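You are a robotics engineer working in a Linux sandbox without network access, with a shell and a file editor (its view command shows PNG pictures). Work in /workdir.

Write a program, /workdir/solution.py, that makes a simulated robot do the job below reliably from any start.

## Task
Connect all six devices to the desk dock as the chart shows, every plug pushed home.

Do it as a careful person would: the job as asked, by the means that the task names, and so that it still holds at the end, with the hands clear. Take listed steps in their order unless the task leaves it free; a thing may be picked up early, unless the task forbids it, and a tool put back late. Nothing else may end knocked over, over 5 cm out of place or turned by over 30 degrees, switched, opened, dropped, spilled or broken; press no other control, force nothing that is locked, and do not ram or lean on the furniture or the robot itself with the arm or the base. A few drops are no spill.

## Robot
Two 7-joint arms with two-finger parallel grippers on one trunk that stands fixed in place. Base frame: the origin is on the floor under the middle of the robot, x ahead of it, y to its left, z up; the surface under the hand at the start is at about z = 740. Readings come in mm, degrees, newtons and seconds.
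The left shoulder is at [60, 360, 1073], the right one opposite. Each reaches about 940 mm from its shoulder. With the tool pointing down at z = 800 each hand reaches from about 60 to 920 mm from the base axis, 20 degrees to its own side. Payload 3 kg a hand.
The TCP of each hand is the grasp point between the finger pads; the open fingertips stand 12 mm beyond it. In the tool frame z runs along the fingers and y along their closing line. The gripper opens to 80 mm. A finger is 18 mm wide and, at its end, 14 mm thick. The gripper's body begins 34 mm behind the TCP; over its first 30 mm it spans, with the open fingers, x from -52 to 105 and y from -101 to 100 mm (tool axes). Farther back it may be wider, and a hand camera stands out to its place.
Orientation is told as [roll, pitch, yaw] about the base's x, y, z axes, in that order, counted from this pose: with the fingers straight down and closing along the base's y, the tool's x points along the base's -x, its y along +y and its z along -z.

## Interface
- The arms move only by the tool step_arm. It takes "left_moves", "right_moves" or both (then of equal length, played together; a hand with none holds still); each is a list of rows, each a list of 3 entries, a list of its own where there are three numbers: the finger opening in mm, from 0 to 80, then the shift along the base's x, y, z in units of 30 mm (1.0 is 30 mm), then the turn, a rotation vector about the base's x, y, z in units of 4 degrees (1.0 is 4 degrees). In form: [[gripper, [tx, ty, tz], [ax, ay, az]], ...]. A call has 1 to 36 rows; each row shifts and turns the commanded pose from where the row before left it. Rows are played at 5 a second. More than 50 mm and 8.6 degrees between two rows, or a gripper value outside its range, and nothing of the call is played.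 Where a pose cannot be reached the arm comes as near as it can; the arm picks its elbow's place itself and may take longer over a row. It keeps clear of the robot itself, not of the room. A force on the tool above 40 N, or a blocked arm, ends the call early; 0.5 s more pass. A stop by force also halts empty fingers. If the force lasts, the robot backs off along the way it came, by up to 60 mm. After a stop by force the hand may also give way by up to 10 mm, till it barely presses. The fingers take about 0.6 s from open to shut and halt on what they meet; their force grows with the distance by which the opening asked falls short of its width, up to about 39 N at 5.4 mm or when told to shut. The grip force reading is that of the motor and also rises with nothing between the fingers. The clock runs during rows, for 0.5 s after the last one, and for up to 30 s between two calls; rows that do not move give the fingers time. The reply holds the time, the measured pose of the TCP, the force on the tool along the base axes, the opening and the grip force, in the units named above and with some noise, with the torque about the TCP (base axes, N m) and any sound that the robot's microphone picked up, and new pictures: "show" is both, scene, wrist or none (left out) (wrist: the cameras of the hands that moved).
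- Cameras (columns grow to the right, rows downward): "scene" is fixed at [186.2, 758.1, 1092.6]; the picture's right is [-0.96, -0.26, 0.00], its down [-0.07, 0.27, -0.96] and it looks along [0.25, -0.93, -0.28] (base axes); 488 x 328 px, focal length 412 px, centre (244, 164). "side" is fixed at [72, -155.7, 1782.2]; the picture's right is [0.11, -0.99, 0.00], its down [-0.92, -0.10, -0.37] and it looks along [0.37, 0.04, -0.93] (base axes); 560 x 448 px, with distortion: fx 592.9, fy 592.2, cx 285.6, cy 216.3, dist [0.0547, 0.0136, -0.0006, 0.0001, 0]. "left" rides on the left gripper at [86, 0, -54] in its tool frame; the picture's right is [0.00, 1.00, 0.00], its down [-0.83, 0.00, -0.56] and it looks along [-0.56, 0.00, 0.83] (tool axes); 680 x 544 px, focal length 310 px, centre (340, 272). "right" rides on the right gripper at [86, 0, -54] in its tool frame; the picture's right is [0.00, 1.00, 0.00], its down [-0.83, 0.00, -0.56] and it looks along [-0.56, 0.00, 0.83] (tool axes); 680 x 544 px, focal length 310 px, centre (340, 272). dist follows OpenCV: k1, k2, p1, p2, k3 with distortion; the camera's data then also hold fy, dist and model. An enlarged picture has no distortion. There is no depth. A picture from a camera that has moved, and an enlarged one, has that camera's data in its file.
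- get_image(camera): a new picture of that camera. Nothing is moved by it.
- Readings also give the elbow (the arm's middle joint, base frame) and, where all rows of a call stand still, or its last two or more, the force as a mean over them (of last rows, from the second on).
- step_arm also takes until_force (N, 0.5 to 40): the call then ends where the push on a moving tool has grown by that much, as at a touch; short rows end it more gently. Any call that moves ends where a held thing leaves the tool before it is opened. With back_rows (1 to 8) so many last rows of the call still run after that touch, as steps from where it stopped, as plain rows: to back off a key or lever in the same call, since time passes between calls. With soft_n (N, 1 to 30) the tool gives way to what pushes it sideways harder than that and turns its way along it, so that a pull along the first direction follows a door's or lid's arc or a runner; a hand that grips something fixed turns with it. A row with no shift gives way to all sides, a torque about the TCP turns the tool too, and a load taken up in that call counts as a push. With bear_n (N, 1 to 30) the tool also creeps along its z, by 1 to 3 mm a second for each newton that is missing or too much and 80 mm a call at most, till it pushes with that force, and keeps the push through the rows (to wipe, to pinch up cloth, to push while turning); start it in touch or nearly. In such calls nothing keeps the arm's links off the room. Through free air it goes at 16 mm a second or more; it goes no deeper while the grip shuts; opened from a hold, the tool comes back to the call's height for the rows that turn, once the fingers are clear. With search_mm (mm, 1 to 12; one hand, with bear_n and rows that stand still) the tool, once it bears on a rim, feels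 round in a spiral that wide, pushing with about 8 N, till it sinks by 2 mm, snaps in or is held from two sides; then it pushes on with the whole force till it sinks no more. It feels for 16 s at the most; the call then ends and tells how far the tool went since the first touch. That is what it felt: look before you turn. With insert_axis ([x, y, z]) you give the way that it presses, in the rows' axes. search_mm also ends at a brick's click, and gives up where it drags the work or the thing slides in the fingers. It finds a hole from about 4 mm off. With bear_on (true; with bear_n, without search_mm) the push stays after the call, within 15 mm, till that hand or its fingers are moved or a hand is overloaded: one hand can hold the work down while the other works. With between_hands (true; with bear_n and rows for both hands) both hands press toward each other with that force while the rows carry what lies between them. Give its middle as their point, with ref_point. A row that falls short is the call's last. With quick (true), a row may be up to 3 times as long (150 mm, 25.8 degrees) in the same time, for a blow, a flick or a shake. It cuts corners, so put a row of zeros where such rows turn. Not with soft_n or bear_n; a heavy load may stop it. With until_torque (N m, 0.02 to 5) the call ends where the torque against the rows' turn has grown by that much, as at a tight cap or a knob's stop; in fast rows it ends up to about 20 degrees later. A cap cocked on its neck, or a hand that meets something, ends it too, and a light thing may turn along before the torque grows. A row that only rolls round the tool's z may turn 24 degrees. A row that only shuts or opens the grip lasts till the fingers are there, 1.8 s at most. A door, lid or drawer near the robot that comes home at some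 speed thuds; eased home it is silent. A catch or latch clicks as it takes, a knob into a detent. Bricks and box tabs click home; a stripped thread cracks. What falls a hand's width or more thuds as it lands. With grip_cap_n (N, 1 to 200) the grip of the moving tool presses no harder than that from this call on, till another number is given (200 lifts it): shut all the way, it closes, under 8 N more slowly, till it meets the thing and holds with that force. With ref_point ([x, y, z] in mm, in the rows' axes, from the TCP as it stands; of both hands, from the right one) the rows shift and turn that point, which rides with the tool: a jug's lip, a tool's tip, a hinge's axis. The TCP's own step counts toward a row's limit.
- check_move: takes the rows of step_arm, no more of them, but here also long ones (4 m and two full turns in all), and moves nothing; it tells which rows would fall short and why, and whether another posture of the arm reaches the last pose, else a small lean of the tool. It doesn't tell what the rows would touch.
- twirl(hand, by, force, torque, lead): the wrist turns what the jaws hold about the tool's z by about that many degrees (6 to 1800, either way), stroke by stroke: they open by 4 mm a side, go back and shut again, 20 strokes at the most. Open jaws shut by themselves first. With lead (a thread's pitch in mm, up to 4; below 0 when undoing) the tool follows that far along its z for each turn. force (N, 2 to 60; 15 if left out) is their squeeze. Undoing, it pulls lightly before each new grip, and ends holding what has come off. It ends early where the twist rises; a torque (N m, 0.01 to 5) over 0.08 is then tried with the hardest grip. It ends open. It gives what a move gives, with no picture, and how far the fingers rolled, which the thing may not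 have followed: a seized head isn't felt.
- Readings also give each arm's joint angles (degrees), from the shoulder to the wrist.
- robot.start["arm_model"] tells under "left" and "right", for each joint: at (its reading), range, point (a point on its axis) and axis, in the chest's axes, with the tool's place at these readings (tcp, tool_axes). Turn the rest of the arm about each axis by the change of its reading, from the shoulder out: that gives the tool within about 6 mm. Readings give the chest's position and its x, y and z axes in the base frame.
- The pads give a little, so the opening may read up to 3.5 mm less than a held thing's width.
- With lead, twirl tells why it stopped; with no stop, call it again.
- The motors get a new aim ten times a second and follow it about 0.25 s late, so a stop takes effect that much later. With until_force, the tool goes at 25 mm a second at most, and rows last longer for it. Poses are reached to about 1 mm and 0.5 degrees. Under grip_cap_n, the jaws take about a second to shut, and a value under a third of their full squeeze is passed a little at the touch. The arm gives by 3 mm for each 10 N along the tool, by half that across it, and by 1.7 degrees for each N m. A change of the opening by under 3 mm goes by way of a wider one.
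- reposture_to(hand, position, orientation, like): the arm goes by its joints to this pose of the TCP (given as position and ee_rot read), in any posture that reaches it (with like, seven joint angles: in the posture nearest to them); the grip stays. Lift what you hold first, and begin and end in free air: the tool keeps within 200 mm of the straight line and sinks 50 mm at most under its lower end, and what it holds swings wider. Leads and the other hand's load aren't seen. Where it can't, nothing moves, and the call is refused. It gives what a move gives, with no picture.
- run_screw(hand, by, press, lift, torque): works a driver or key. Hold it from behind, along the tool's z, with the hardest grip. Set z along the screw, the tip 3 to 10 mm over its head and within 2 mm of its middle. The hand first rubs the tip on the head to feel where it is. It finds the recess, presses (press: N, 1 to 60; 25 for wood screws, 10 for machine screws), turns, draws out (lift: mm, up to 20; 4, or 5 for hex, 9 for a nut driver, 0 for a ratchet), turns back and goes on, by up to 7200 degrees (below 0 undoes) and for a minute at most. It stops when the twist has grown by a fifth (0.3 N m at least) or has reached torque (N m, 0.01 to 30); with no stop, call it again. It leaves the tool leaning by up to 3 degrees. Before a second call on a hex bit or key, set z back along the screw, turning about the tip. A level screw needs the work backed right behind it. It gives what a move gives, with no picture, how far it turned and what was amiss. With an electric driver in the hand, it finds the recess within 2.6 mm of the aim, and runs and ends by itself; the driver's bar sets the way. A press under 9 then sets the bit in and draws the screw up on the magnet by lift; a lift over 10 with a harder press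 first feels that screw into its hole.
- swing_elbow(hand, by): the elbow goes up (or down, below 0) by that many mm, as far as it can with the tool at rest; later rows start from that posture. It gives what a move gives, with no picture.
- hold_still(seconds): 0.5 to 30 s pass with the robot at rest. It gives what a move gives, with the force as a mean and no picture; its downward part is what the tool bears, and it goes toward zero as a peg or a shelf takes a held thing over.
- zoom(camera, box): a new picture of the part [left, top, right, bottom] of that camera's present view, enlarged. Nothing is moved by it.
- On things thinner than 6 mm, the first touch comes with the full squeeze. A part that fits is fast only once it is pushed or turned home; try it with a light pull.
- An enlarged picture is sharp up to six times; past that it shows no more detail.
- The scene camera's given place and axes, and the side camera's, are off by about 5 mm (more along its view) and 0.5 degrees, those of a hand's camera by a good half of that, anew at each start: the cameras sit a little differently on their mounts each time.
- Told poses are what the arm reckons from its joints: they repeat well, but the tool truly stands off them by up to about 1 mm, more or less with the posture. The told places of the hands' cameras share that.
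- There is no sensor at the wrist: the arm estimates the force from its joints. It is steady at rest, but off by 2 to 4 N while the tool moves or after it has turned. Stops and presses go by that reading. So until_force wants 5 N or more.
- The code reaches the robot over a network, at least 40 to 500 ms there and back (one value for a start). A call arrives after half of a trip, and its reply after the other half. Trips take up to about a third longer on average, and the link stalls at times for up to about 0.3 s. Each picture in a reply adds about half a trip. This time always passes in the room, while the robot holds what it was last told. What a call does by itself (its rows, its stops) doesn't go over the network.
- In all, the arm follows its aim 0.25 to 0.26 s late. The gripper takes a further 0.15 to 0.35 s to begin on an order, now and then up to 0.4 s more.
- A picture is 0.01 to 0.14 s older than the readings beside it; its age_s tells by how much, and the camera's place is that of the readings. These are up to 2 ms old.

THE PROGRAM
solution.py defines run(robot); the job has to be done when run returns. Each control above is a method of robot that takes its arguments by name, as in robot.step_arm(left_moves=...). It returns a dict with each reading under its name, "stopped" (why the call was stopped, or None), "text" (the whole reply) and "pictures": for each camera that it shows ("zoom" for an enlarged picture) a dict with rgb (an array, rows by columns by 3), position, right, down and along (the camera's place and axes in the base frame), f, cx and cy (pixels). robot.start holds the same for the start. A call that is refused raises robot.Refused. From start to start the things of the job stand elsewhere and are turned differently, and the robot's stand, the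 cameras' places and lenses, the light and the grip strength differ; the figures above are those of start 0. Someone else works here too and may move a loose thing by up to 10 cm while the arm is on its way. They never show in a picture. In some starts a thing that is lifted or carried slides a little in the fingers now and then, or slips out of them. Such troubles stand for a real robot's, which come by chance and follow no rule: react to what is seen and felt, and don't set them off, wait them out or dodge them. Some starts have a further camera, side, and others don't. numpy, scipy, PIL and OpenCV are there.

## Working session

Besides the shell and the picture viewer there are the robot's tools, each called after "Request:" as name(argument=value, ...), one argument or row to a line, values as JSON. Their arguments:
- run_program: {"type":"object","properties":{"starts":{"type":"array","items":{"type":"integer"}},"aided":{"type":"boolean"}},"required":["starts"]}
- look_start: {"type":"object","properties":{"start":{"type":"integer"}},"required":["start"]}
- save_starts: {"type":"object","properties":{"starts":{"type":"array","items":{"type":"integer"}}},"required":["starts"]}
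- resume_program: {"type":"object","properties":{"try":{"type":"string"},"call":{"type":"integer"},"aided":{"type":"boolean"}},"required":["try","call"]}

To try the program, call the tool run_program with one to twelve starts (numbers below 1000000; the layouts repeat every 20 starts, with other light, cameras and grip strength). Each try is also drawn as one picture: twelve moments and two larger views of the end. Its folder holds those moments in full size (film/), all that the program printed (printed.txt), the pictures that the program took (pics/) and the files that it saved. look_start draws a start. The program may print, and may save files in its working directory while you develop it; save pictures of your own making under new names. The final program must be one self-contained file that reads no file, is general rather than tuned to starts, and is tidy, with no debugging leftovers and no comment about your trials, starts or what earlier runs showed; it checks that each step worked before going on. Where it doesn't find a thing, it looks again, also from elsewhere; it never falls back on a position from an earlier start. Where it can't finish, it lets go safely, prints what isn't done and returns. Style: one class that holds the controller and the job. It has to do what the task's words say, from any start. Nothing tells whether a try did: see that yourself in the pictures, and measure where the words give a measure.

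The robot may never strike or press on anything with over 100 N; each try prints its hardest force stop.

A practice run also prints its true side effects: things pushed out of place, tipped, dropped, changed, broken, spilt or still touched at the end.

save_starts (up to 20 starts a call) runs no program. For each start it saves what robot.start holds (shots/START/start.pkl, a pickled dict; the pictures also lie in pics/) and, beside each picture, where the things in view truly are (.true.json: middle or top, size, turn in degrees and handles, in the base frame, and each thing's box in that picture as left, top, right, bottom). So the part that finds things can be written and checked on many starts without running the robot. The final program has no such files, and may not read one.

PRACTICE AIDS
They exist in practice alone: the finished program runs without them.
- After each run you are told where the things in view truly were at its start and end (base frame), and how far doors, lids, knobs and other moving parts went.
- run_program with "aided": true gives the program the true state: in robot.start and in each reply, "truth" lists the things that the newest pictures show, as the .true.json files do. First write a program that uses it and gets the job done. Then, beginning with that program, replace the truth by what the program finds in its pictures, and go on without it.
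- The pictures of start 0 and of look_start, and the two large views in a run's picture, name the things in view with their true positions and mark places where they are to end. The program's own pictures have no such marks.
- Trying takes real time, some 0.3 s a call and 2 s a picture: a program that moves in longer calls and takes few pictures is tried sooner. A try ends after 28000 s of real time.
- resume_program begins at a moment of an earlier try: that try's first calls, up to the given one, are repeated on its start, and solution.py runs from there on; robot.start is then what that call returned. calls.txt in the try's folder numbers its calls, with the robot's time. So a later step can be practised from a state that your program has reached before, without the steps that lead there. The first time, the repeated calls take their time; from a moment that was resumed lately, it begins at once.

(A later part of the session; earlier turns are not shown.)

```bash
cd /workdir; ls; ls dev; wc -l dev/p1.py dev/p2.py; diff dev/p1.py dev/p1_040.py; diff dev/p2.py dev/p2_040.py
```

```text
dev
mont.py
pics
runs
shots
solution.py
start0
v
ba.py
build.py
c1.py
c2.py
c3.py
c4.py
cal.pkl
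cf1.pkl
cf1.py
cv1.py
cv2_.py
cv3.py
cv4.py
dbg.py
dv.py
e1.py
e10.py
e2.py
e3.py
e30.py
e31.py
e32.py
e33.py
e4.py
e5.py
e6.py
e7.py
e8.py
e9.py
ed.py
ent.pkl
ent.py
ep.py
final_040.py
geo.py
in1.py
k2.py
k3.py
k4.py
kin.py
lg.sh
lib.py
lm.py
m1.py
m2.py
m3.py
meas.py
p1.py
p1_022.py
p1_025.py
p1_027.py
p1_028.py
p1_032.py
p1_034.py
p1_035.py
p1_040.py
p1_old.py
p1_v1.py
p1_v2.py
p2.py
p2_022.py
p2_025.py
p2_027.py
p2_028.py
p2_032.py
p2_034.py
p2_035.py
p2_040.py
p2_v1.py
p2_v2.py
pe.py
pm.py
poses.pkl
res.py
sc.py
see.py
sh.sh
sol_019.py
sol_020.py
sol_022.py
sol_024.py
sol_026.py
sol_027.py
sol_028.py
sv.py
t1.py
t10.py
t2.py
t20.py
t21.py
t22.py
t23.py
t24.py
t25.py
t256.py
t3.py
t4.py
t5.py
t6.py
t7.py
t8.py
t9.py
t_lift.py
t_same.py
td.py
ti.py
tlay.py
tn2.pkl
tn2.py
tones.py
top.py
tp2.py
vall.py
vx.py
x1.py
  647 dev/p1.py
  833 dev/p2.py
 1480 total
263c263
<         return Thing(colour=colour, lead=lead, pose=np.array(pose, float), axis=z, boxes=boxes, quality=.6,
---
>         return Thing(colour=colour, lead=lead, pose=np.array(pose, float), axis=z, boxes=boxes, quality=0.,
577c577
<         """Whether another lead lies on the held plug or across its rear end."""
---
>         """Whether another lead lies on top of the held plug, between the fingers."""
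579c579
<         top = np.array([[corner + s * (ahead - corner) + t * (beside - corner) for s in np.linspace(-.5, .85, 28)]
---
>         top = np.array([[corner + s * (ahead - corner) + t * (beside - corner) for s in np.linspace(.1, .85, 16)]
605,612d604
<     @staticmethod
<     def overlaps(plug, thing):
<         """Whether a supposed plug runs into another plug or into a device, so that it can't be real."""
<         spine = placed([(-back, 0, 0) for back in np.linspace(0, BODY, 8)], plug.pose)[0]
<         margin = 2 if hasattr(thing, 'lead') else -1
<         return any((np.abs(local(spine, thing.pose) - box.middle) < box.half + margin)[:, :2].all(1).any()
<                    for box in thing.boxes)
< 
638,640c630
<             found = [plug for plug in found if plug.quality > least and not any(
<                 self.overlaps(plug, device) for device in self.standing())]
<             found.sort(key=lambda plug: -plug.quality)
---
>             found = sorted((plug for plug in found if plug.quality > least), key=lambda plug: -plug.quality)
642c632,633
<                 if not any(self.overlaps(plug, other) for other in kept):
---
>                 middle = spot(plug.pose, -BODY / 2, 0, 0)
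>                 if all(np.linalg.norm(middle - spot(other.pose, -BODY / 2, 0, 0)) > 18 for other in kept):
55c55
<         if miss > max(within, 4):
---
>         if miss > 4:
84c84
<     def travel(self, hand, goal, *but, within=4.):
---
>     def travel(self, hand, goal, *but):
108c108
<         self.reach(hand, *best[1][1:], pace=25. if load else 45., within=within)
---
>         self.reach(hand, *best[1][1:], pace=25. if load else 45.)
430,432c430
<                 askew = abs(yaw - pose[2])
<                 opening = 20 + max(askew - 12, 0) / 2
<                 if askew > 35 or self.clearance([grasp, moved(grasp, 20 * UP)], opening, cloud).min() < 1.5:
---
>                 if abs(yaw - pose[2]) > 35 or self.clearance([grasp, moved(grasp, 20 * UP)], 20, cloud).min() < 1.5:
434c432
<                 effort = abs(apart - 53) / 3 + askew / 10 + 25 * repeats
---
>                 effort = abs(apart - 53) / 3 + abs(yaw - pose[2]) / 10 + 25 * repeats
446c444
<                         best = cost, grasp, drawn, towed.pose, opening
---
>                         best = cost, grasp, drawn, towed.pose
461c459
<         grasp, drawn, towed, self.opening[hand] = self.plan_draw(view, plug)
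---
>         grasp, drawn, towed = self.plan_draw(view, plug)
462a461
>         self.opening[hand] = 20.
537c536
<             if -2.5 < self.width(hand) - grip.width < 1:
---
>             if abs(self.width(hand) - grip.width) < 2:
586d584
<         boots = np.reshape([spot(other.pose, -BODY, 0, 0) for other in self.plugs], (-1, 3))[:, :2]
590,592c588
<             # Its lead sweeps the desk behind it, and should not come to lie on another plug.
<             swept = np.abs(boots - [front - 85, y + across / 2]) < [65, abs(across) / 2 + 12]
<             cost = np.hypot(front + grip.ahead - x, across) + min(cables.all(1).sum(), 60) + 100 * swept.all(1).any()
---
>             cost = np.hypot(front + grip.ahead - x, across) + min(cables.all(1).sum(), 60)
707c703
<         self.travel(hand, self.vantage(spot(home, -BODY / 2, 0, 0), 0, lean, back, height), within=15.)
---
>         self.travel(hand, self.vantage(spot(home, -BODY / 2, 0, 0), 0, lean, back, height))
712c708
<         return self.find_shoulder(self.view_port(port, 0, 32, port.device.height + 90, 3), port)
---
>         return self.find_shoulder(self.view_port(port, 0, 20, port.device.height + 90, 3), port)
```

```bash
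cd /workdir; cat dev/t256.py; cat dev/build.py
```

```text
from dv import *
J,_=load('036_236',52); J.mount={}; J.grey={}; J.loud=1
print({k:d.pose for k,d in J.devices.items()}, J.rail, J.middle)
ims=[]
for n in (264,266,283,306,308,310):
    for p in J.ports: p.filled=p.colour in('green','red','white') or (p.colour=='black' and n>300)
    v=pic(J,'040_256',n); J.plugs=[]
    print(n,v.pose[0].round()); J.scan([v],np.array([500,739,-200,120]),.42)
    ims.append(draw(v,J.standing()+J.plugs+J.plugged())[::-1,::-1].copy())
mont(ims,3,'/workdir/v/a.png',.75,list('abcdef'))
import sys
src=open('/workdir/dev/p1.py').read()+open('/workdir/dev/p2.py').read()
if sys.argv[1:]==['final']:
    src=''.join(l for l in src.splitlines(True) if not l.rstrip().endswith('#D'))
else:
    src+=open('/workdir/dev/dbg.py').read()
compile(src,'solution.py','exec')
open('/workdir/solution.py','w').write(src); print(len(src.splitlines()),'lines')
```

View /workdir/v/a.png

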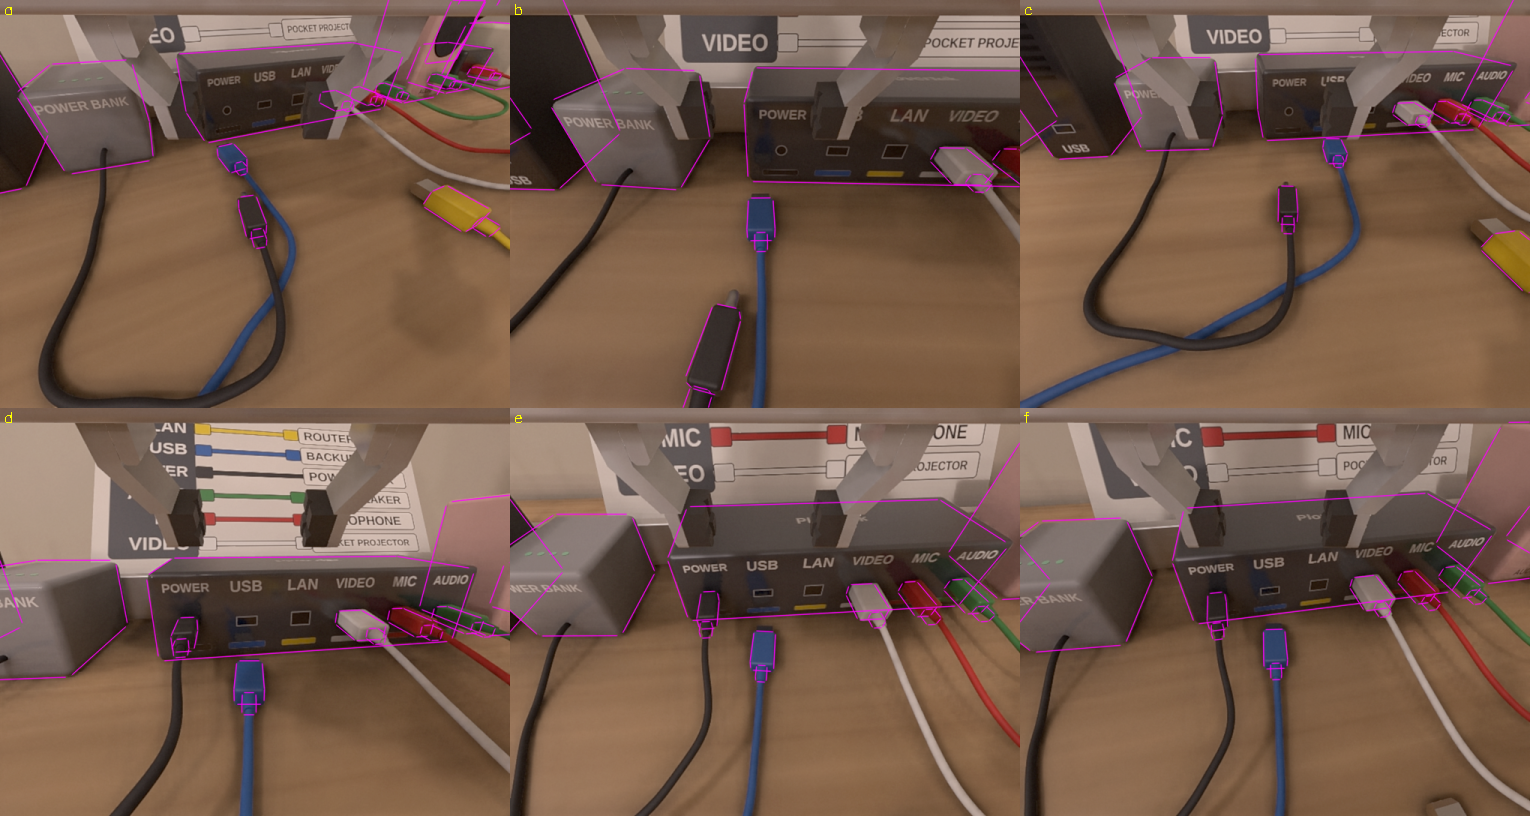

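```bash
cd /workdir; cat dev/p1.py
```

```text
"""Connects six devices to a desk dock with two arms and their hand cameras.

Lengths are in mm, angles in degrees. A thing's pose is (x, y, yaw) of the middle of its front on
the desk: for a device the face with the port, for a plug the end of its body that carries the tip.
A hand's pose is (position, rotation matrix); its lean is how far it tilts back toward the robot.
"""
import itertools
from contextlib import suppress
from types import SimpleNamespace as Thing

import cv2
import numpy as np
from scipy.optimize import linear_sum_assignment
from scipy.spatial import ConvexHull
from scipy.spatial.transform import Rotation

DESK = 740.
AHEAD, LEFT, UP = np.eye(3)
HANDS = {'left': 1, 'right': -1}

# Joint angles of an arm at rest, and at work with its elbow tucked in, away from the wall.
RESTING = (0, -44, 0, 146, 0, 78, 0)
TUCKED = (-55, -45, 80, 145, 50, 60, -20)

# Colours are tones: log brightness, redness and yellowness, counted from the grey of the fingers.
TONE = np.float32([[1 / 3, 1 / 3, 1 / 3], [1, -1, 0], [0, 1, -1]])
WOOD = Thing(tone=(-.95, .27, .38), spread=(.65, .06, .1))

# The chart: each lead, the device that it serves, its plug, the outline of its ports, and how far
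# from them its loop lies when both ends are in.
LEADS = {
    'black': Thing(device='power bank', width=12, height=11, tip=9, port=(8., 8.), loop=145,
                   tone=(-1.65, .05, .04), spread=(.45, .06, .08)),
    'blue': Thing(device='drive', width=16, height=11, tip=9, port=(14.6, 7.), loop=150,
                  tone=(-1.05, -.45, -.52), spread=(.5, .2, .2)),
    'yellow': Thing(device='router', width=16, height=14, tip=13, port=(14.4, 10.6), loop=190,
                    tone=(-.7, .21, 1.45), spread=(.5, .1, .38)),
    'white': Thing(device='projector', width=20, height=11, tip=9, port=(16.6, 7.), loop=195,
                   tone=(-.17, .05, .07), spread=(.3, .06, .08)),
    'red': Thing(device='microphone', width=12, height=11, tip=7, port=(10.9, 5.1), loop=140,
                 tone=(-1.3, 1.3, .17), spread=(.5, .3, .16)),
    'green': Thing(device='speaker', width=12, height=11, tip=14, port=(6., 6.), loop=140,
                   tone=(-1.2, -.58, .64), spread=(.5, .22, .2))}
BODY, BOOT = 28., 9.
PORT_HEIGHT, BAR_HEIGHT = 28., 10.5
MOST_TRIES, MOST_TROUBLES = 5, 30
SOCKETS = dict(zip(LEADS, (95., 57., 19., -19., -57., -95.)))

# Width, depth, height, tone of the top, and parts that stand out (x0, x1, y0, y1, z0, z1, radius).
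DEVICES = {
    'dock': (236, 84, 62, (-1.05, .04, .03), []),
    'speaker': (70, 78, 116, (-.25, .29, .1), [(-4, 0, -28, 28, 48, 106, 1)]),
    'projector': (72, 92, 78, (-.15, .08, .19), [(-6, 0, -32, -2, 42, 72, 1)]),
    'drive': (48, 97, 118, (-1.46, .05, .05), []),
    'power bank': (66, 84, 62, (-.5, .03, .03), []),
    'router': (72, 83, 132, (0, .04, .07), [(68, 76, 18, 26, 132, 198, 3), (68, 76, -26, -18, 132, 198, 3)]),
    'microphone': (66, 72, 54, (-1.7, .09, .09), [(14.5, 57.5, -21.5, 21.5, 80, 176, 21.4)])}

# The hand as convex parts in the tool frame; the y of a finger's parts counts from its pad.
FINGER = [np.array([(x, y, z) for x in (-9, 9) for y, z in ((0, 11.7), (14, 11.7), (0, -6), (14.5, -6))]),
          np.array([(x, y, z) for x in (-11, 11) for y, z in ((8, -7), (16, -7), (17, -36), (44, -29), (44, -36))])]
PALM = [np.array(list(itertools.product((-23, 23), (-101, 101), (-35, -100)))),
        np.array(list(itertools.product((-52, -23), (-15, 15), (-45, -82)))),
        np.array([(x, y, z) for y in (-22, 22) for x, z in ((88, -48), (105, -69), (85, -95), (23, -95), (23, -72))]),
        np.array(list(itertools.product((-50, 50), (-50, 50), (-100, -260))))]
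CAMERA = np.array([86., 0., -54.])
PAD_EDGES = np.array([[[9, 9.6, 8.2], [9, 9.6, -5.9]], [[9, 8.45, -6.05], [-9, 8.45, -6.1]],
                      [[-9, 8.45, -5.7], [-9, .4, -5.55]], [[7.5, 9.7, 10.6], [7, .3, 10.6]]])
PAD_MIDDLE = np.array([9., 4., -3.])
FINGER_GREY = np.array([(9, y, z) for y, z in ((12, 4), (12, 0), (12, -3), (15, -9), (18, -12), (21, -15))])


def heading(yaw):
    return np.array([np.cos(np.radians(yaw)), np.sin(np.radians(yaw)), 0.])


def tool_axes(roll, pitch, yaw):
    """The rotation matrix of a hand, from the angles that the robot tells."""
    return Rotation.from_euler('xyz', [roll, pitch, yaw], degrees=True).as_matrix() * [-1, 1, -1]


def stance(position, lean, yaw=0.):
    """The pose of a hand that points down, leans and is turned by that much."""
    return np.array(position, float), tool_axes(0, -lean, yaw)


def moved(pose, shift):
    return pose[0] + shift, pose[1]


def offset(start, goal):
    """The shift and the turn, as a rotation vector, that lead from one hand pose to another."""
    return goal[0] - start[0], Rotation.from_matrix(goal[1] @ start[1].T).as_rotvec(degrees=True)


def along(route):
    """Closely spaced hand poses along a route."""
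    poses = [route[0]]
    for start, goal in zip(route, route[1:]):
        shift, turn = offset(start, goal)
        count = int(max(np.linalg.norm(shift) / 10, np.linalg.norm(turn) / 4)) + 1
        poses += [(start[0] + t * shift, Rotation.from_rotvec(t * turn, degrees=True).as_matrix() @ start[1])
                  for t in np.arange(1, count + 1) / count]
    return poses


def holding(grip, pose, height, gap=0.):
    """The hand's pose that has the gripped thing at that pose and height, or gap short of it."""
    return stance(spot(pose, grip.ahead - gap, 0, height + grip.above), grip.lean, pose[2])


def placed(points, poses):
    """Points of a thing's own frame in the base frame, one set for each pose."""
    poses = np.atleast_2d(poses)
    c, s = np.cos(np.radians(poses[:, 2:])), np.sin(np.radians(poses[:, 2:]))
    x, y, z = np.reshape(points, (-1, 3)).T
    return np.stack([poses[:, :1] + c * x - s * y, poses[:, 1:2] + s * x + c * y, DESK + z + 0 * c], -1)


def spot(pose, x, y, z):
    return placed([x, y, z], pose)[0, 0]


def local(points, pose):
    """Points of the base frame in the frame of a thing at that pose."""
    return (points - [pose[0], pose[1], DESK]) @ np.array([heading(pose[2]), heading(pose[2] + 90), UP]).T


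def block(x0, x1, y0, y1, z0, z1, radius):
    low, high = np.array([x0, y0, z0], float), np.array([x1, y1, z1], float)
    return Thing(middle=(low + high) / 2, half=(high - low) / 2, radius=radius)


def corners(box):
    return box.middle + box.half * np.array(list(itertools.product((-1, 1), repeat=3)))


def skin(box, pitch):
    """Points spread over a rounded box."""
    grid = np.stack(np.meshgrid(*[np.linspace(-h, h, int(2 * h / pitch) + 2) for h in box.half]), -1)
    points = grid[(np.abs(grid) >= box.half - 1e-6).any(-1)]
    core = np.clip(points, box.radius - box.half, box.half - box.radius)
    return box.middle + core + box.radius * (points - core) / np.linalg.norm(points - core, axis=1, keepdims=True)


def outline(box, eye, count=8):
    """The silhouette of a rounded box as seen from eye: points and their outward normals."""
    core, points, normals = box.half - box.radius, [], []
    for k, sign in itertools.product(range(3), itertools.product((-1, 1), repeat=2)):
        across = [(k + 1) % 3, (k + 2) % 3]
        corner = box.middle[across] + core[across] * sign
        a, b = corner - eye[across]
        if core[k] >= 1 and a * b * sign[0] * sign[1] < 0:
            line, normal = np.zeros((2, count, 3))
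            line[:, across], line[:, k] = corner, box.middle[k] + core[k] * np.linspace(-1, 1, count)
            normal[:, across] = np.abs([b, a]) * sign / np.hypot(a, b)
            points.append(line + box.radius * normal)
            normals.append(normal)
    return np.reshape(points, (-1, 3)), np.reshape(normals, (-1, 3))


def project(view, points):
    q = (points - view.eye) @ view.axes.T
    return view.centre + view.f * q[..., :2] / np.maximum(q[..., 2:], 1.) - .5


def sample(image, pixels):
    return cv2.remap(image, pixels.astype(np.float32), None, cv2.INTER_LINEAR)


def contrast(view, image, inner, outer, poses):
    """For a thing at each of the poses, by how much the image at its inner points exceeds that at the outer."""
    inside, outside = (sample(image, project(view, placed(points, poses))) for points in (inner, outer))
    return inside - outside


def softened(view, image, size, place):
    """The image blurred to suit details of that size in mm at that place."""
    return cv2.GaussianBlur(image, (0, 0), max(.6 * size * view.f / np.linalg.norm(view.eye - place), .3))


def visible(view, points, things, margin=0.):
    """Which points are in the picture and behind neither the hand nor one of the things."""
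    seen = sample(view.clear, project(view, points)) > .99
    for thing in things:
        start = local(view.eye, thing.pose)
        way = local(points, thing.pose) - start + 1e-6
        for box in thing.boxes:
            a, b = ((box.middle + side * (box.half + margin) - start) / way for side in (-1, 1))
            near, far = np.minimum(a, b).max(-1), np.maximum(a, b).min(-1)
            seen &= ~((near < far) & (near < .99) & (far > 0))
    return seen


def likeness(tones, tone, spread):
    return np.exp(-.5 * (((tones - np.float32(tone)) / np.float32(spread)) ** 2).sum(-1))


def level(area, height, cell):
    """A grid of points over an area (x0, x1, y0, y1), at a height above the desk."""
    x, y = np.mgrid[area[0]:area[1]:cell, area[2]:area[3]:cell]
    return np.stack([x, y, np.full_like(x, DESK + height)], -1)


def climb(score, start, steps, reach=2, rounds=2):
    """Maximises a score, which takes many candidates at once, on ever finer grids."""
    grid = np.array(list(itertools.product(*[range(-reach, reach + 1) if step else [0] for step in steps])))
    grid, best = grid[np.argsort(np.abs(grid).sum(1), kind='stable')], np.array(start, float)
    for k in range(rounds):
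        tried = best + grid * np.array(steps) / 2 ** k
        values = score(tried)
        best = tried[np.argmax(values)]
    return best, values.max()


def encloses(colour, other):
    """Whether one lead's loop lies round the other's."""
    return SOCKETS[other] / SOCKETS[colour] > 1


def on_finger(points, side, opening):
    return (points + LEFT * opening / 2) * [1, side, 1]


class DockJob:
    def __init__(self, robot):
        self.robot, self.state = robot, robot.start
        self.opening = dict.fromkeys(HANDS, 80.)
        self.load = dict.fromkeys(HANDS)
        self.mount, self.grey = {}, {}
        self.height_error = dict.fromkeys(HANDS, 0.)
        self.troubles = 0
        self.finger_planes, self.palm_planes = ([np.unique(ConvexHull(part).equations.round(4), axis=0)
                                                 for part in parts] for parts in (FINGER, PALM))
        self.devices = {name: self.new_device(name) for name in DEVICES}
        self.dock = self.devices['dock']
        self.rail = self.middle = None
        self.stops, self.suspects = [], []
        self.ports = [Thing(colour=colour, device=device, offset=place, side=np.sign(socket),
                            filled=False, firm=False, mark=None, checked=False, tries=0)
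                      for colour, socket in SOCKETS.items()
                      for device, place in ((self.dock, socket), (self.devices[LEADS[colour].device], 0.))
                      if device.name != 'power bank']
        self.plugs, self.missed, self.drawn_at = [], set(), []
        self.cables = np.zeros((0, 3))

    # ------------------------------------------------------------------ the things on the desk

    @staticmethod
    def new_device(name):
        width, depth, height, tone, parts = DEVICES[name]
        boxes = [block(0, depth, -width / 2, width / 2, 0, height, 4.)] + [block(*part) for part in parts]
        return Thing(name=name, width=width, depth=depth, height=height, tone=tone, boxes=boxes, pose=None,
                     seated=False, skin=np.vstack([skin(box, 5.) for box in boxes]))

    @staticmethod
    def new_plug(colour, pose, axis=None):
        lead = LEADS[colour]
        w, h = lead.width / 2, lead.height / 2
        z = h if axis is None else axis
        boxes = [block(-BODY, 0, -w, w, z - h, z + h, 1.8), block(-BODY - BOOT, -BODY, -3.5, 3.5, z - 3.5, z + 3.5, 1),
                 block(0, lead.tip, 3 - w, w - 3, z - 3, z + 3, 1)]
        return Thing(colour=colour, lead=lead, pose=np.array(pose, float), axis=z, boxes=boxes, quality=.6,
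                     skin=np.vstack([skin(box, 3.) for box in boxes]))

    @staticmethod
    def port_pose(port):
        return np.r_[spot(port.device.pose, 0, port.offset, 0)[:2], port.device.pose[2]]

    def standing(self, but=None):
        return [device for device in self.devices.values() if device.pose is not None and device is not but]

    def plugged(self, *but):
        return [self.new_plug(port.colour, self.port_pose(port), PORT_HEIGHT) for port in self.ports
                if port.filled and not any(port is other for other in but)]

    def intrusion(self, colour, plug, margin):
        """How near a loose plug comes to lying under another lead, or within a loop that its own must go round."""
        device = self.devices[LEADS[colour].device]
        if colour == plug.colour or device.pose is None:
            return 0.
        x, y = self.dock.pose[0], self.dock.pose[1] + SOCKETS[colour]
        turn = np.linspace(0, np.pi, 20)
        bow = np.c_[x - 85 - (LEADS[colour].loop - 85) * np.sin(turn), y + (device.pose[1] - y) * np.sin(turn / 2) ** 2]
        loop = np.float32([(x + 60, y), *bow, (x + 60, device.pose[1])])
        inside = np.array([cv2.pointPolygonTest(loop, spot(plug.pose, -back, 0, 0)[:2].tolist(), True)
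                           for back in (0, BODY / 2, BODY)])
        return max(margin + (-np.abs(inside) if encloses(colour, plug.colour) else inside).max(), 0.)

    def obstacles(self, *but):
        """Points on everything that the hand has to keep clear of."""
        things = [thing for thing in self.standing() + self.plugs + self.plugged(*but)
                  if not any(thing is other for other in but)]
        clouds = [placed(thing.skin, thing.pose)[0] for thing in things]
        if self.rail is not None:
            across, height = (a.reshape(-1, 1) for a in np.mgrid[-220:221:10, 0:281:8])
            chart = across * LEFT + height * UP + (16 + .58 * height) * AHEAD
            rail = skin(block(0, 9, -460, 460, 40, 50, 1), 8.)
            clouds.append(np.vstack([chart, rail]) + [self.rail, self.middle, DESK])
        return np.vstack(clouds + [np.zeros((0, 3))])

    def clearance(self, poses, opening, cloud, load=None):
        """For each pose, how far the hand and what it holds stay from the cloud, 30 mm at most."""
        rooms = []
        for position, axes in poses:
            near = (cloud[np.abs(cloud - position - 30 * UP).max(1) < 220] - position) @ axes
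            folded = np.c_[near[:, 0], np.abs(near[:, 1]) - opening / 2, near[:, 2]]
            parts = [(folded, p) for p in self.finger_planes] + [(near, p) for p in self.palm_planes]
< truncated lines 309-409 >
...                  if use.sum() >= 5:
                        seen.append((view, soft, (points - gap * normals)[use], (points + gap * normals)[use]))
            if not seen:
                return pose, 0.

            def score(poses):
                steps = np.hstack([contrast(*edges, poses) for edges in seen])
                return np.sqrt(np.linalg.norm(steps, axis=-1)).mean(1)
            pose, quality = climb(score, pose, np.array([.8, .8, 80 / max(device.width, device.depth)]) * gap)
        return pose, quality

    def find_device(self, views, device, least=.63):
        """Searches the desk for a top of the device's colour and size; tells whether there is one."""
        cell, others, area = 3., self.standing(device), (400, 1000, -700, 650)
        if self.rail is not None:
            area = self.rail - 290, self.rail + 240, self.middle - 600, self.middle + 560
        plane, votes, count = level(area, device.height, cell), 0., .3
        for view in views:
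            seen = visible(view, plane, others)
            votes = votes + seen * likeness(sample(view.tones, project(view, plane)), device.tone, (.4, .07, .08))
            count = count + seen
        chart = (votes / count).astype(np.float32)
        if self.rail is not None:
            chart[(plane[..., 0] > self.rail + 10) & (np.abs(plane[..., 1] - self.middle) < 200)] = 0
        for other in others:
            q = local(plane, other.pose)
            chart[(np.abs(q[..., 0] - other.depth / 2) < other.depth / 2) & (np.abs(q[..., 1]) < other.width / 2)] = 0
        reach = int(np.hypot(device.depth, device.width) / 2 / cell) + 6
        around, yaws, fits = level(np.array([-reach, reach + .5] * 2) * cell, 0, cell), np.arange(-48, 49, 6.), []
        for yaw in yaws:
            out = (np.abs(local(around, (0, 0, yaw))[..., :2]) - [device.depth / 2, device.width / 2]).max(-1)
            inside, ring = out < -cell / 2, (out > cell) & (out < 15)
            kernel = np.float32(inside / inside.sum() - ring / ring.sum())
            fits.append(cv2.filter2D(chart, -1, kernel, borderType=cv2.BORDER_CONSTANT))
        fits, tried = np.array(fits), []
        for _ in range(4):
            k, i, j = np.unravel_index(np.argmax(fits), fits.shape)
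            if tried and fits[k, i, j] < .7 * tried[0][2]:
                break
            pose = np.r_[plane[i, j, :2] - heading(yaws[k])[:2] * device.depth / 2, yaws[k]]
            tried.append((*self.fit_device(views, device, pose, (5, 3, 1.5, 1)), fits[k, i, j]))
            fits[max(k - 2, 0):k + 3, max(i - 5, 0):i + 6, max(j - 5, 0):j + 6] = 0
        pose, quality, match = max(tried, key=lambda t: t[1] + .4 * t[2])
        self.note('found', device.name, pose, round(quality, 2), round(match, 2))  #D
        if quality + .4 * match < least or match < .1:
            return False
        device.pose, device.seated = pose, False
        return True

    def confirm(self, views, device, by_bars=False):
        """Tells whether the device stands about where it is thought to, and puts its pose right.
        Where asked for, the coloured bars of the still empty dock tell where its ports are."""
        if device.pose is None:
            return False
        pose, quality = self.fit_device(views, device, device.pose, (4, 2.5, 1.5, 1))
        sure = quality > .48 and np.abs(pose - device.pose).max() < 10
        self.note('confirm', device.name, device.pose, '->', pose, round(quality, 2))  #D
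        if by_bars:
            side, clarity = self.find_bars(views[0], pose)
            self.note('bars', side, 0, round(clarity, 2))  #D
            pose, sure = np.r_[spot(pose, 0, side, 0)[:2], pose[2]], clarity > .3
        if sure and (np.abs(pose - device.pose).max() > 4 or not device.seated):
            device.pose, device.seated = pose, False
        return sure

    def find_bars(self, view, pose):
        """How far to the left of their supposed place the coloured bars under the dock's ports are seen,
        and how clearly."""
        grid, across, score = np.mgrid[-70:71, -5:6].reshape(2, -1).T, np.arange(-18, 19, 3), 0.
        shifts = grid[:, :1, None] * heading(pose[2] + 90) + grid[:, 1:, None] * UP
        for colour, socket in SOCKETS.items():
            points = placed([(0, socket + y, BAR_HEIGHT) for y in across], pose) + shifts
            shares = sample(self.share(view, colour), project(view, points))
            score = score + shares @ np.where(abs(across) < 13, 1 / 9, -1 / 4) / 5
        return grid[np.argmax(score), 0], score.max()

    def find_port(self, view, port, reach):
        """How far to the left of and above its supposed place the port is seen, and how clearly."""
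        pose, half = self.port_pose(port), np.array(LEADS[port.colour].port) / 2
        if half[0] == half[1]:
            normals = np.array([heading(a)[:2] for a in range(0, 360, 15)])
            rim = normals * half
        else:
            rim = np.array([p for s in (-1, 1) for t in np.linspace(-.6, .6, 6) for p in ((s, t), (t, s))])
            normals, rim = np.trunc(rim), rim * half
        rim, hole = (np.c_[np.zeros(len(rim)), rim - inset * normals + [0, PORT_HEIGHT]] for inset in (.3, 1.5))
        soft = softened(view, np.ascontiguousarray(view.tones[..., 0]), .3, spot(pose, 0, 0, PORT_HEIGHT))

        def score(shifts):
            shifts = shifts[:, :1, None] * heading(pose[2] + 90) + shifts[:, 1:, None] * UP
            a, b = (project(view, placed(points, pose) + shifts) for points in (rim, hole))
            seen = sample(view.clear, a) > .99
            return (seen * np.tanh(3 * (sample(soft, a) - sample(soft, b)))).sum(1) / np.maximum(seen.sum(1), 12)
        grid = np.mgrid[-reach:reach + .01:.4, -7:8.01:.4].reshape(2, -1).T
        return climb(score, grid[np.argmax(score(grid))], (.15, .15), 2, 1)

    # ------------------------------------------------------------------ finding plugs

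    @staticmethod
    def plug_score(views, plug, things, gap):
        """A batched score of poses near the plug's: its colour inside the outline and on the lead, not beyond."""
        axis, terms, whole = plug.axis, [], []
        tail = np.array([(-BODY - d, 0, axis - d / 12) for d in (3, 6, 9, 12, 16, 20)])
        beyond = np.array([(plug.lead.tip + d, 0, axis - d / 12) for d in (2, 5, 8, 11, 14, 17)])
        if axis == PORT_HEIGHT:
            beyond = tail + np.outer([9, -9] * 3, LEFT)
        for view, soft in views:
            points, normals = outline(plug.boxes[0], local(view.eye, plug.pose), 6)
            inner, outer = np.vstack([points - gap * normals, tail]), np.vstack([points + gap * normals, beyond])
            weight = np.r_[np.ones(len(points)), np.full(len(tail), .6)]
            terms.append(((view, soft, inner, outer), weight * visible(view, placed(inner, plug.pose), things)[0]))
            whole.append(weight.sum())
        total = max(sum(weight.sum() for _, weight in terms), .8 * whole[0])

        def score(poses):
            return sum(contrast(*edges, poses) @ weight for edges, weight in terms) / total
        return score

    def fit_plug(self, views, plug, things, gaps):
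        """Moves the plug's outline onto its colour in the pictures."""
        for gap in gaps:
            place = spot(plug.pose, 0, 0, 0)
            soft = [(view, softened(view, self.share(view, plug.colour), gap * .6, place)) for view in views]
            score = self.plug_score(soft, plug, things, gap)
            plug.pose, plug.quality = climb(score, plug.pose, np.array([.7, .6, 2]) * gap)
        return plug

    def find_plugs(self, views, colour, plane, chart):
        """The loose plugs that explain the blobs in a colour's chart of the desk."""
        things, found = self.standing() + self.plugged(), []
        blobs = cv2.GaussianBlur(cv2.morphologyEx(chart, cv2.MORPH_OPEN, np.ones((5, 5), np.uint8)), (0, 0), 4)
        for _ in range(5):
            i, j = np.unravel_index(np.argmax(blobs), blobs.shape)
            if blobs[i, j] < .1:
                break
            place = plane[i, j]
            blobs[np.linalg.norm(plane - place, axis=-1) < 20] = 0
            near = [view for view in views if visible(view, place[None, None], things)[0, 0]] or views
            near = sorted(near, key=lambda view: np.linalg.norm(view.eye - place))[:2]
            soft = [(view, softened(view, self.share(view, colour), 1.5, place)) for view in near]
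            plug, tried = self.new_plug(colour, (0, 0, 0)), []
            for yaw in range(-105, 106, 15):
                plug.pose = np.r_[place[:2] + heading(yaw)[:2] * BODY / 2, yaw]
                tried.append(climb(self.plug_score(soft, plug, things, 2.5), plug.pose, (2.5, 2.5, 0), 3, 1))
            plug.pose = max(tried, key=lambda t: t[1])[0]
            found.append(self.fit_plug(near, plug, things, (2.5, 1.5, 1)))
            plug.quality = self.plug_score(soft, plug, things, 2.5)(plug.pose[None])[0]
        return found

    def find_shoulder(self, view, port):
        """The x of the rear end of the body of the plug in a port, where it narrows; 0 if that isn't seen."""
        side = LEADS[port.colour].width / 2 + 5
        grid = level((-BODY - 8, -BODY + 9, -side, side), PORT_HEIGHT + 3 - DESK, .2)
        plane = placed(grid, self.port_pose(port)).reshape(grid.shape)
        widths = .2 * np.minimum(2 * sample(self.share(view, port.colour), project(view, plane)), 1).sum(1)
        steps = np.convolve(widths, np.repeat([.1, -.1], 10), 'valid')
        self.note('shoulder', port.colour, port.device.name, round(steps.max(), 1), round(grid[np.argmax(steps) + 10, 0, 0] + BODY, 1), 'moved', port.mark and round(plane[np.argmax(steps) + 10, :, 0].mean() - port.mark, 1))  #D
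        return plane[np.argmax(steps) + 10, :, 0].mean() if steps.max() > 2.2 else 0.

    def covered(self, view, plug):
        """Whether something lies over a plug, so that part of its top doesn't show its colour."""
        across = np.linspace(-1, 1, 7) * (plug.lead.width / 2 - 2)
        top = placed([(-back, y, plug.lead.height) for back in range(2, 27, 2) for y in across], plug.pose)
        off = sample(self.share(view, plug.colour), project(view, top)) < .3
        return (off & visible(view, top, self.standing() + self.plugged())).mean() > .15

    @staticmethod
    def entangled(view):
        """Whether another lead lies on the held plug or across its rear end."""
        (tcp, axes), (corner, beside, ahead) = view.pose, view.load.corners[[1, 3, 5]]
        top = np.array([[corner + s * (ahead - corner) + t * (beside - corner) for s in np.linspace(-.5, .85, 28)]
                        for t in np.linspace(.06, .94, 9)])
        tones = sample(view.tones, project(view, tcp + top @ axes.T))
        # The edges of the finger pads pass for black.
        return any((likeness(tones, lead.tone, lead.spread) > .25).mean() > (.25 if colour == 'black' else .06)
                   for colour, lead in LEADS.items() if colour != view.load.thing.colour)

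    def trace(self, view, plug):
        """Poses along a plug's end of its lead, the nearest first."""
        place, plugs = spot(plug.pose, -BODY / 2, 0, 0), self.plugs + self.plugged()
        plane = level(np.repeat(place[:2], 2) + [-170, 40, -170, 170], 3, 1.5)
        own = sample(softened(view, self.share(view, plug.colour), 1.5, place), project(view, plane)) > .55
        points = plane[own & visible(view, plane, self.standing() + plugs, 3.)][:, :2]
        ends = [end for end in plugs if end.colour == plug.colour and end is not plug]
        other = ends[0] if ends else self.devices[plug.lead.device]
        apart, poses = np.linalg.norm(points - place[:2], axis=1), []
        for point in points[np.argsort(apart)]:
            if other.pose is not None and np.linalg.norm(point - other.pose[:2]) < np.linalg.norm(point - place[:2]):
                continue
            near = points[np.linalg.norm(points - point, axis=1) < 9]
            if len(near) > 16 and all(np.linalg.norm(near.mean(0) - pose[:2]) > 8 for pose in poses):
                spread, axes = np.linalg.eigh(np.cov(near.T))
                if spread[1] > 4 * spread[0]:
                    poses.append(np.r_[near.mean(0), (np.degrees(np.arctan2(*axes[::-1, 1])) + 90) % 180 - 90])
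        return poses

    @staticmethod
    def overlaps(plug, thing):
        """Whether a supposed plug runs into another plug or into a device, so that it can't be real."""
        spine = placed([(-back, 0, 0) for back in np.linspace(0, BODY, 8)], plug.pose)[0]
        margin = 2 if hasattr(thing, 'lead') else -1
        return any((np.abs(local(spine, thing.pose) - box.middle) < box.half + margin)[:, :2].all(1).any()
                   for box in thing.boxes)

    def loose(self, colour):
        return [plug for plug in self.plugs if plug.colour == colour]

    def open_ports(self, colour):
        return [port for port in self.ports if port.colour == colour and not port.filled]

    def scan(self, views, area, least=.33):
        """Brings the loose plugs and the cables in an area of the desk up to date."""
        things, plane, plugs = self.standing() + self.plugged(), level(area, 6, 1.5), []
        weights = [visible(view, plane, things, 2.) * (100 / np.linalg.norm(plane - view.eye, axis=-1)) ** 6
                   for view in views]
        pixels, total = [project(view, plane) for view in views], sum(weights)

        def chart(colour):
            votes = sum(weight * sample(self.share(view, colour), p) for view, weight, p in zip(views, weights, pixels))
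            return np.float32(votes / (total + 1e-12))

        def in_sight(plug):
            points = placed(corners(plug.boxes[0]), plug.pose)
            inside = (points[..., :2] > area[::2]).all() and (points[..., :2] < area[1::2]).all()
            return inside and any(visible(view, points, things).all() for view in views)
        for colour in LEADS:
            wanted, kept = len(self.open_ports(colour)), []
            found = self.find_plugs(views, colour, plane, chart(colour)) if wanted else []
            self.note('  cand', colour, *[f'{p.pose.round()}{p.quality:.2f}' for p in found]) if found else 0  #D
            found = [plug for plug in found if plug.quality > least and not any(
                self.overlaps(plug, device) for device in self.standing())]
            found.sort(key=lambda plug: -plug.quality)
            for plug in found + [plug for plug in self.loose(colour) if not in_sight(plug)]:
                if not any(self.overlaps(plug, other) for other in kept):
                    kept.append(plug)
            plugs += sorted(kept, key=lambda plug: -plug.quality)[:wanted]
        self.plugs = plugs
        bare = [visible(view, plane, plugs, 2.) | (weight < total / 2) for view, weight in zip(views, weights)]
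        self.cables = plane[(chart('wood') < .3) & (total > 0) & np.all(bare, 0)] - 1.5 * UP
```

```bash
cd /workdir; python dev/build.py
```

```text
1522 lines
```

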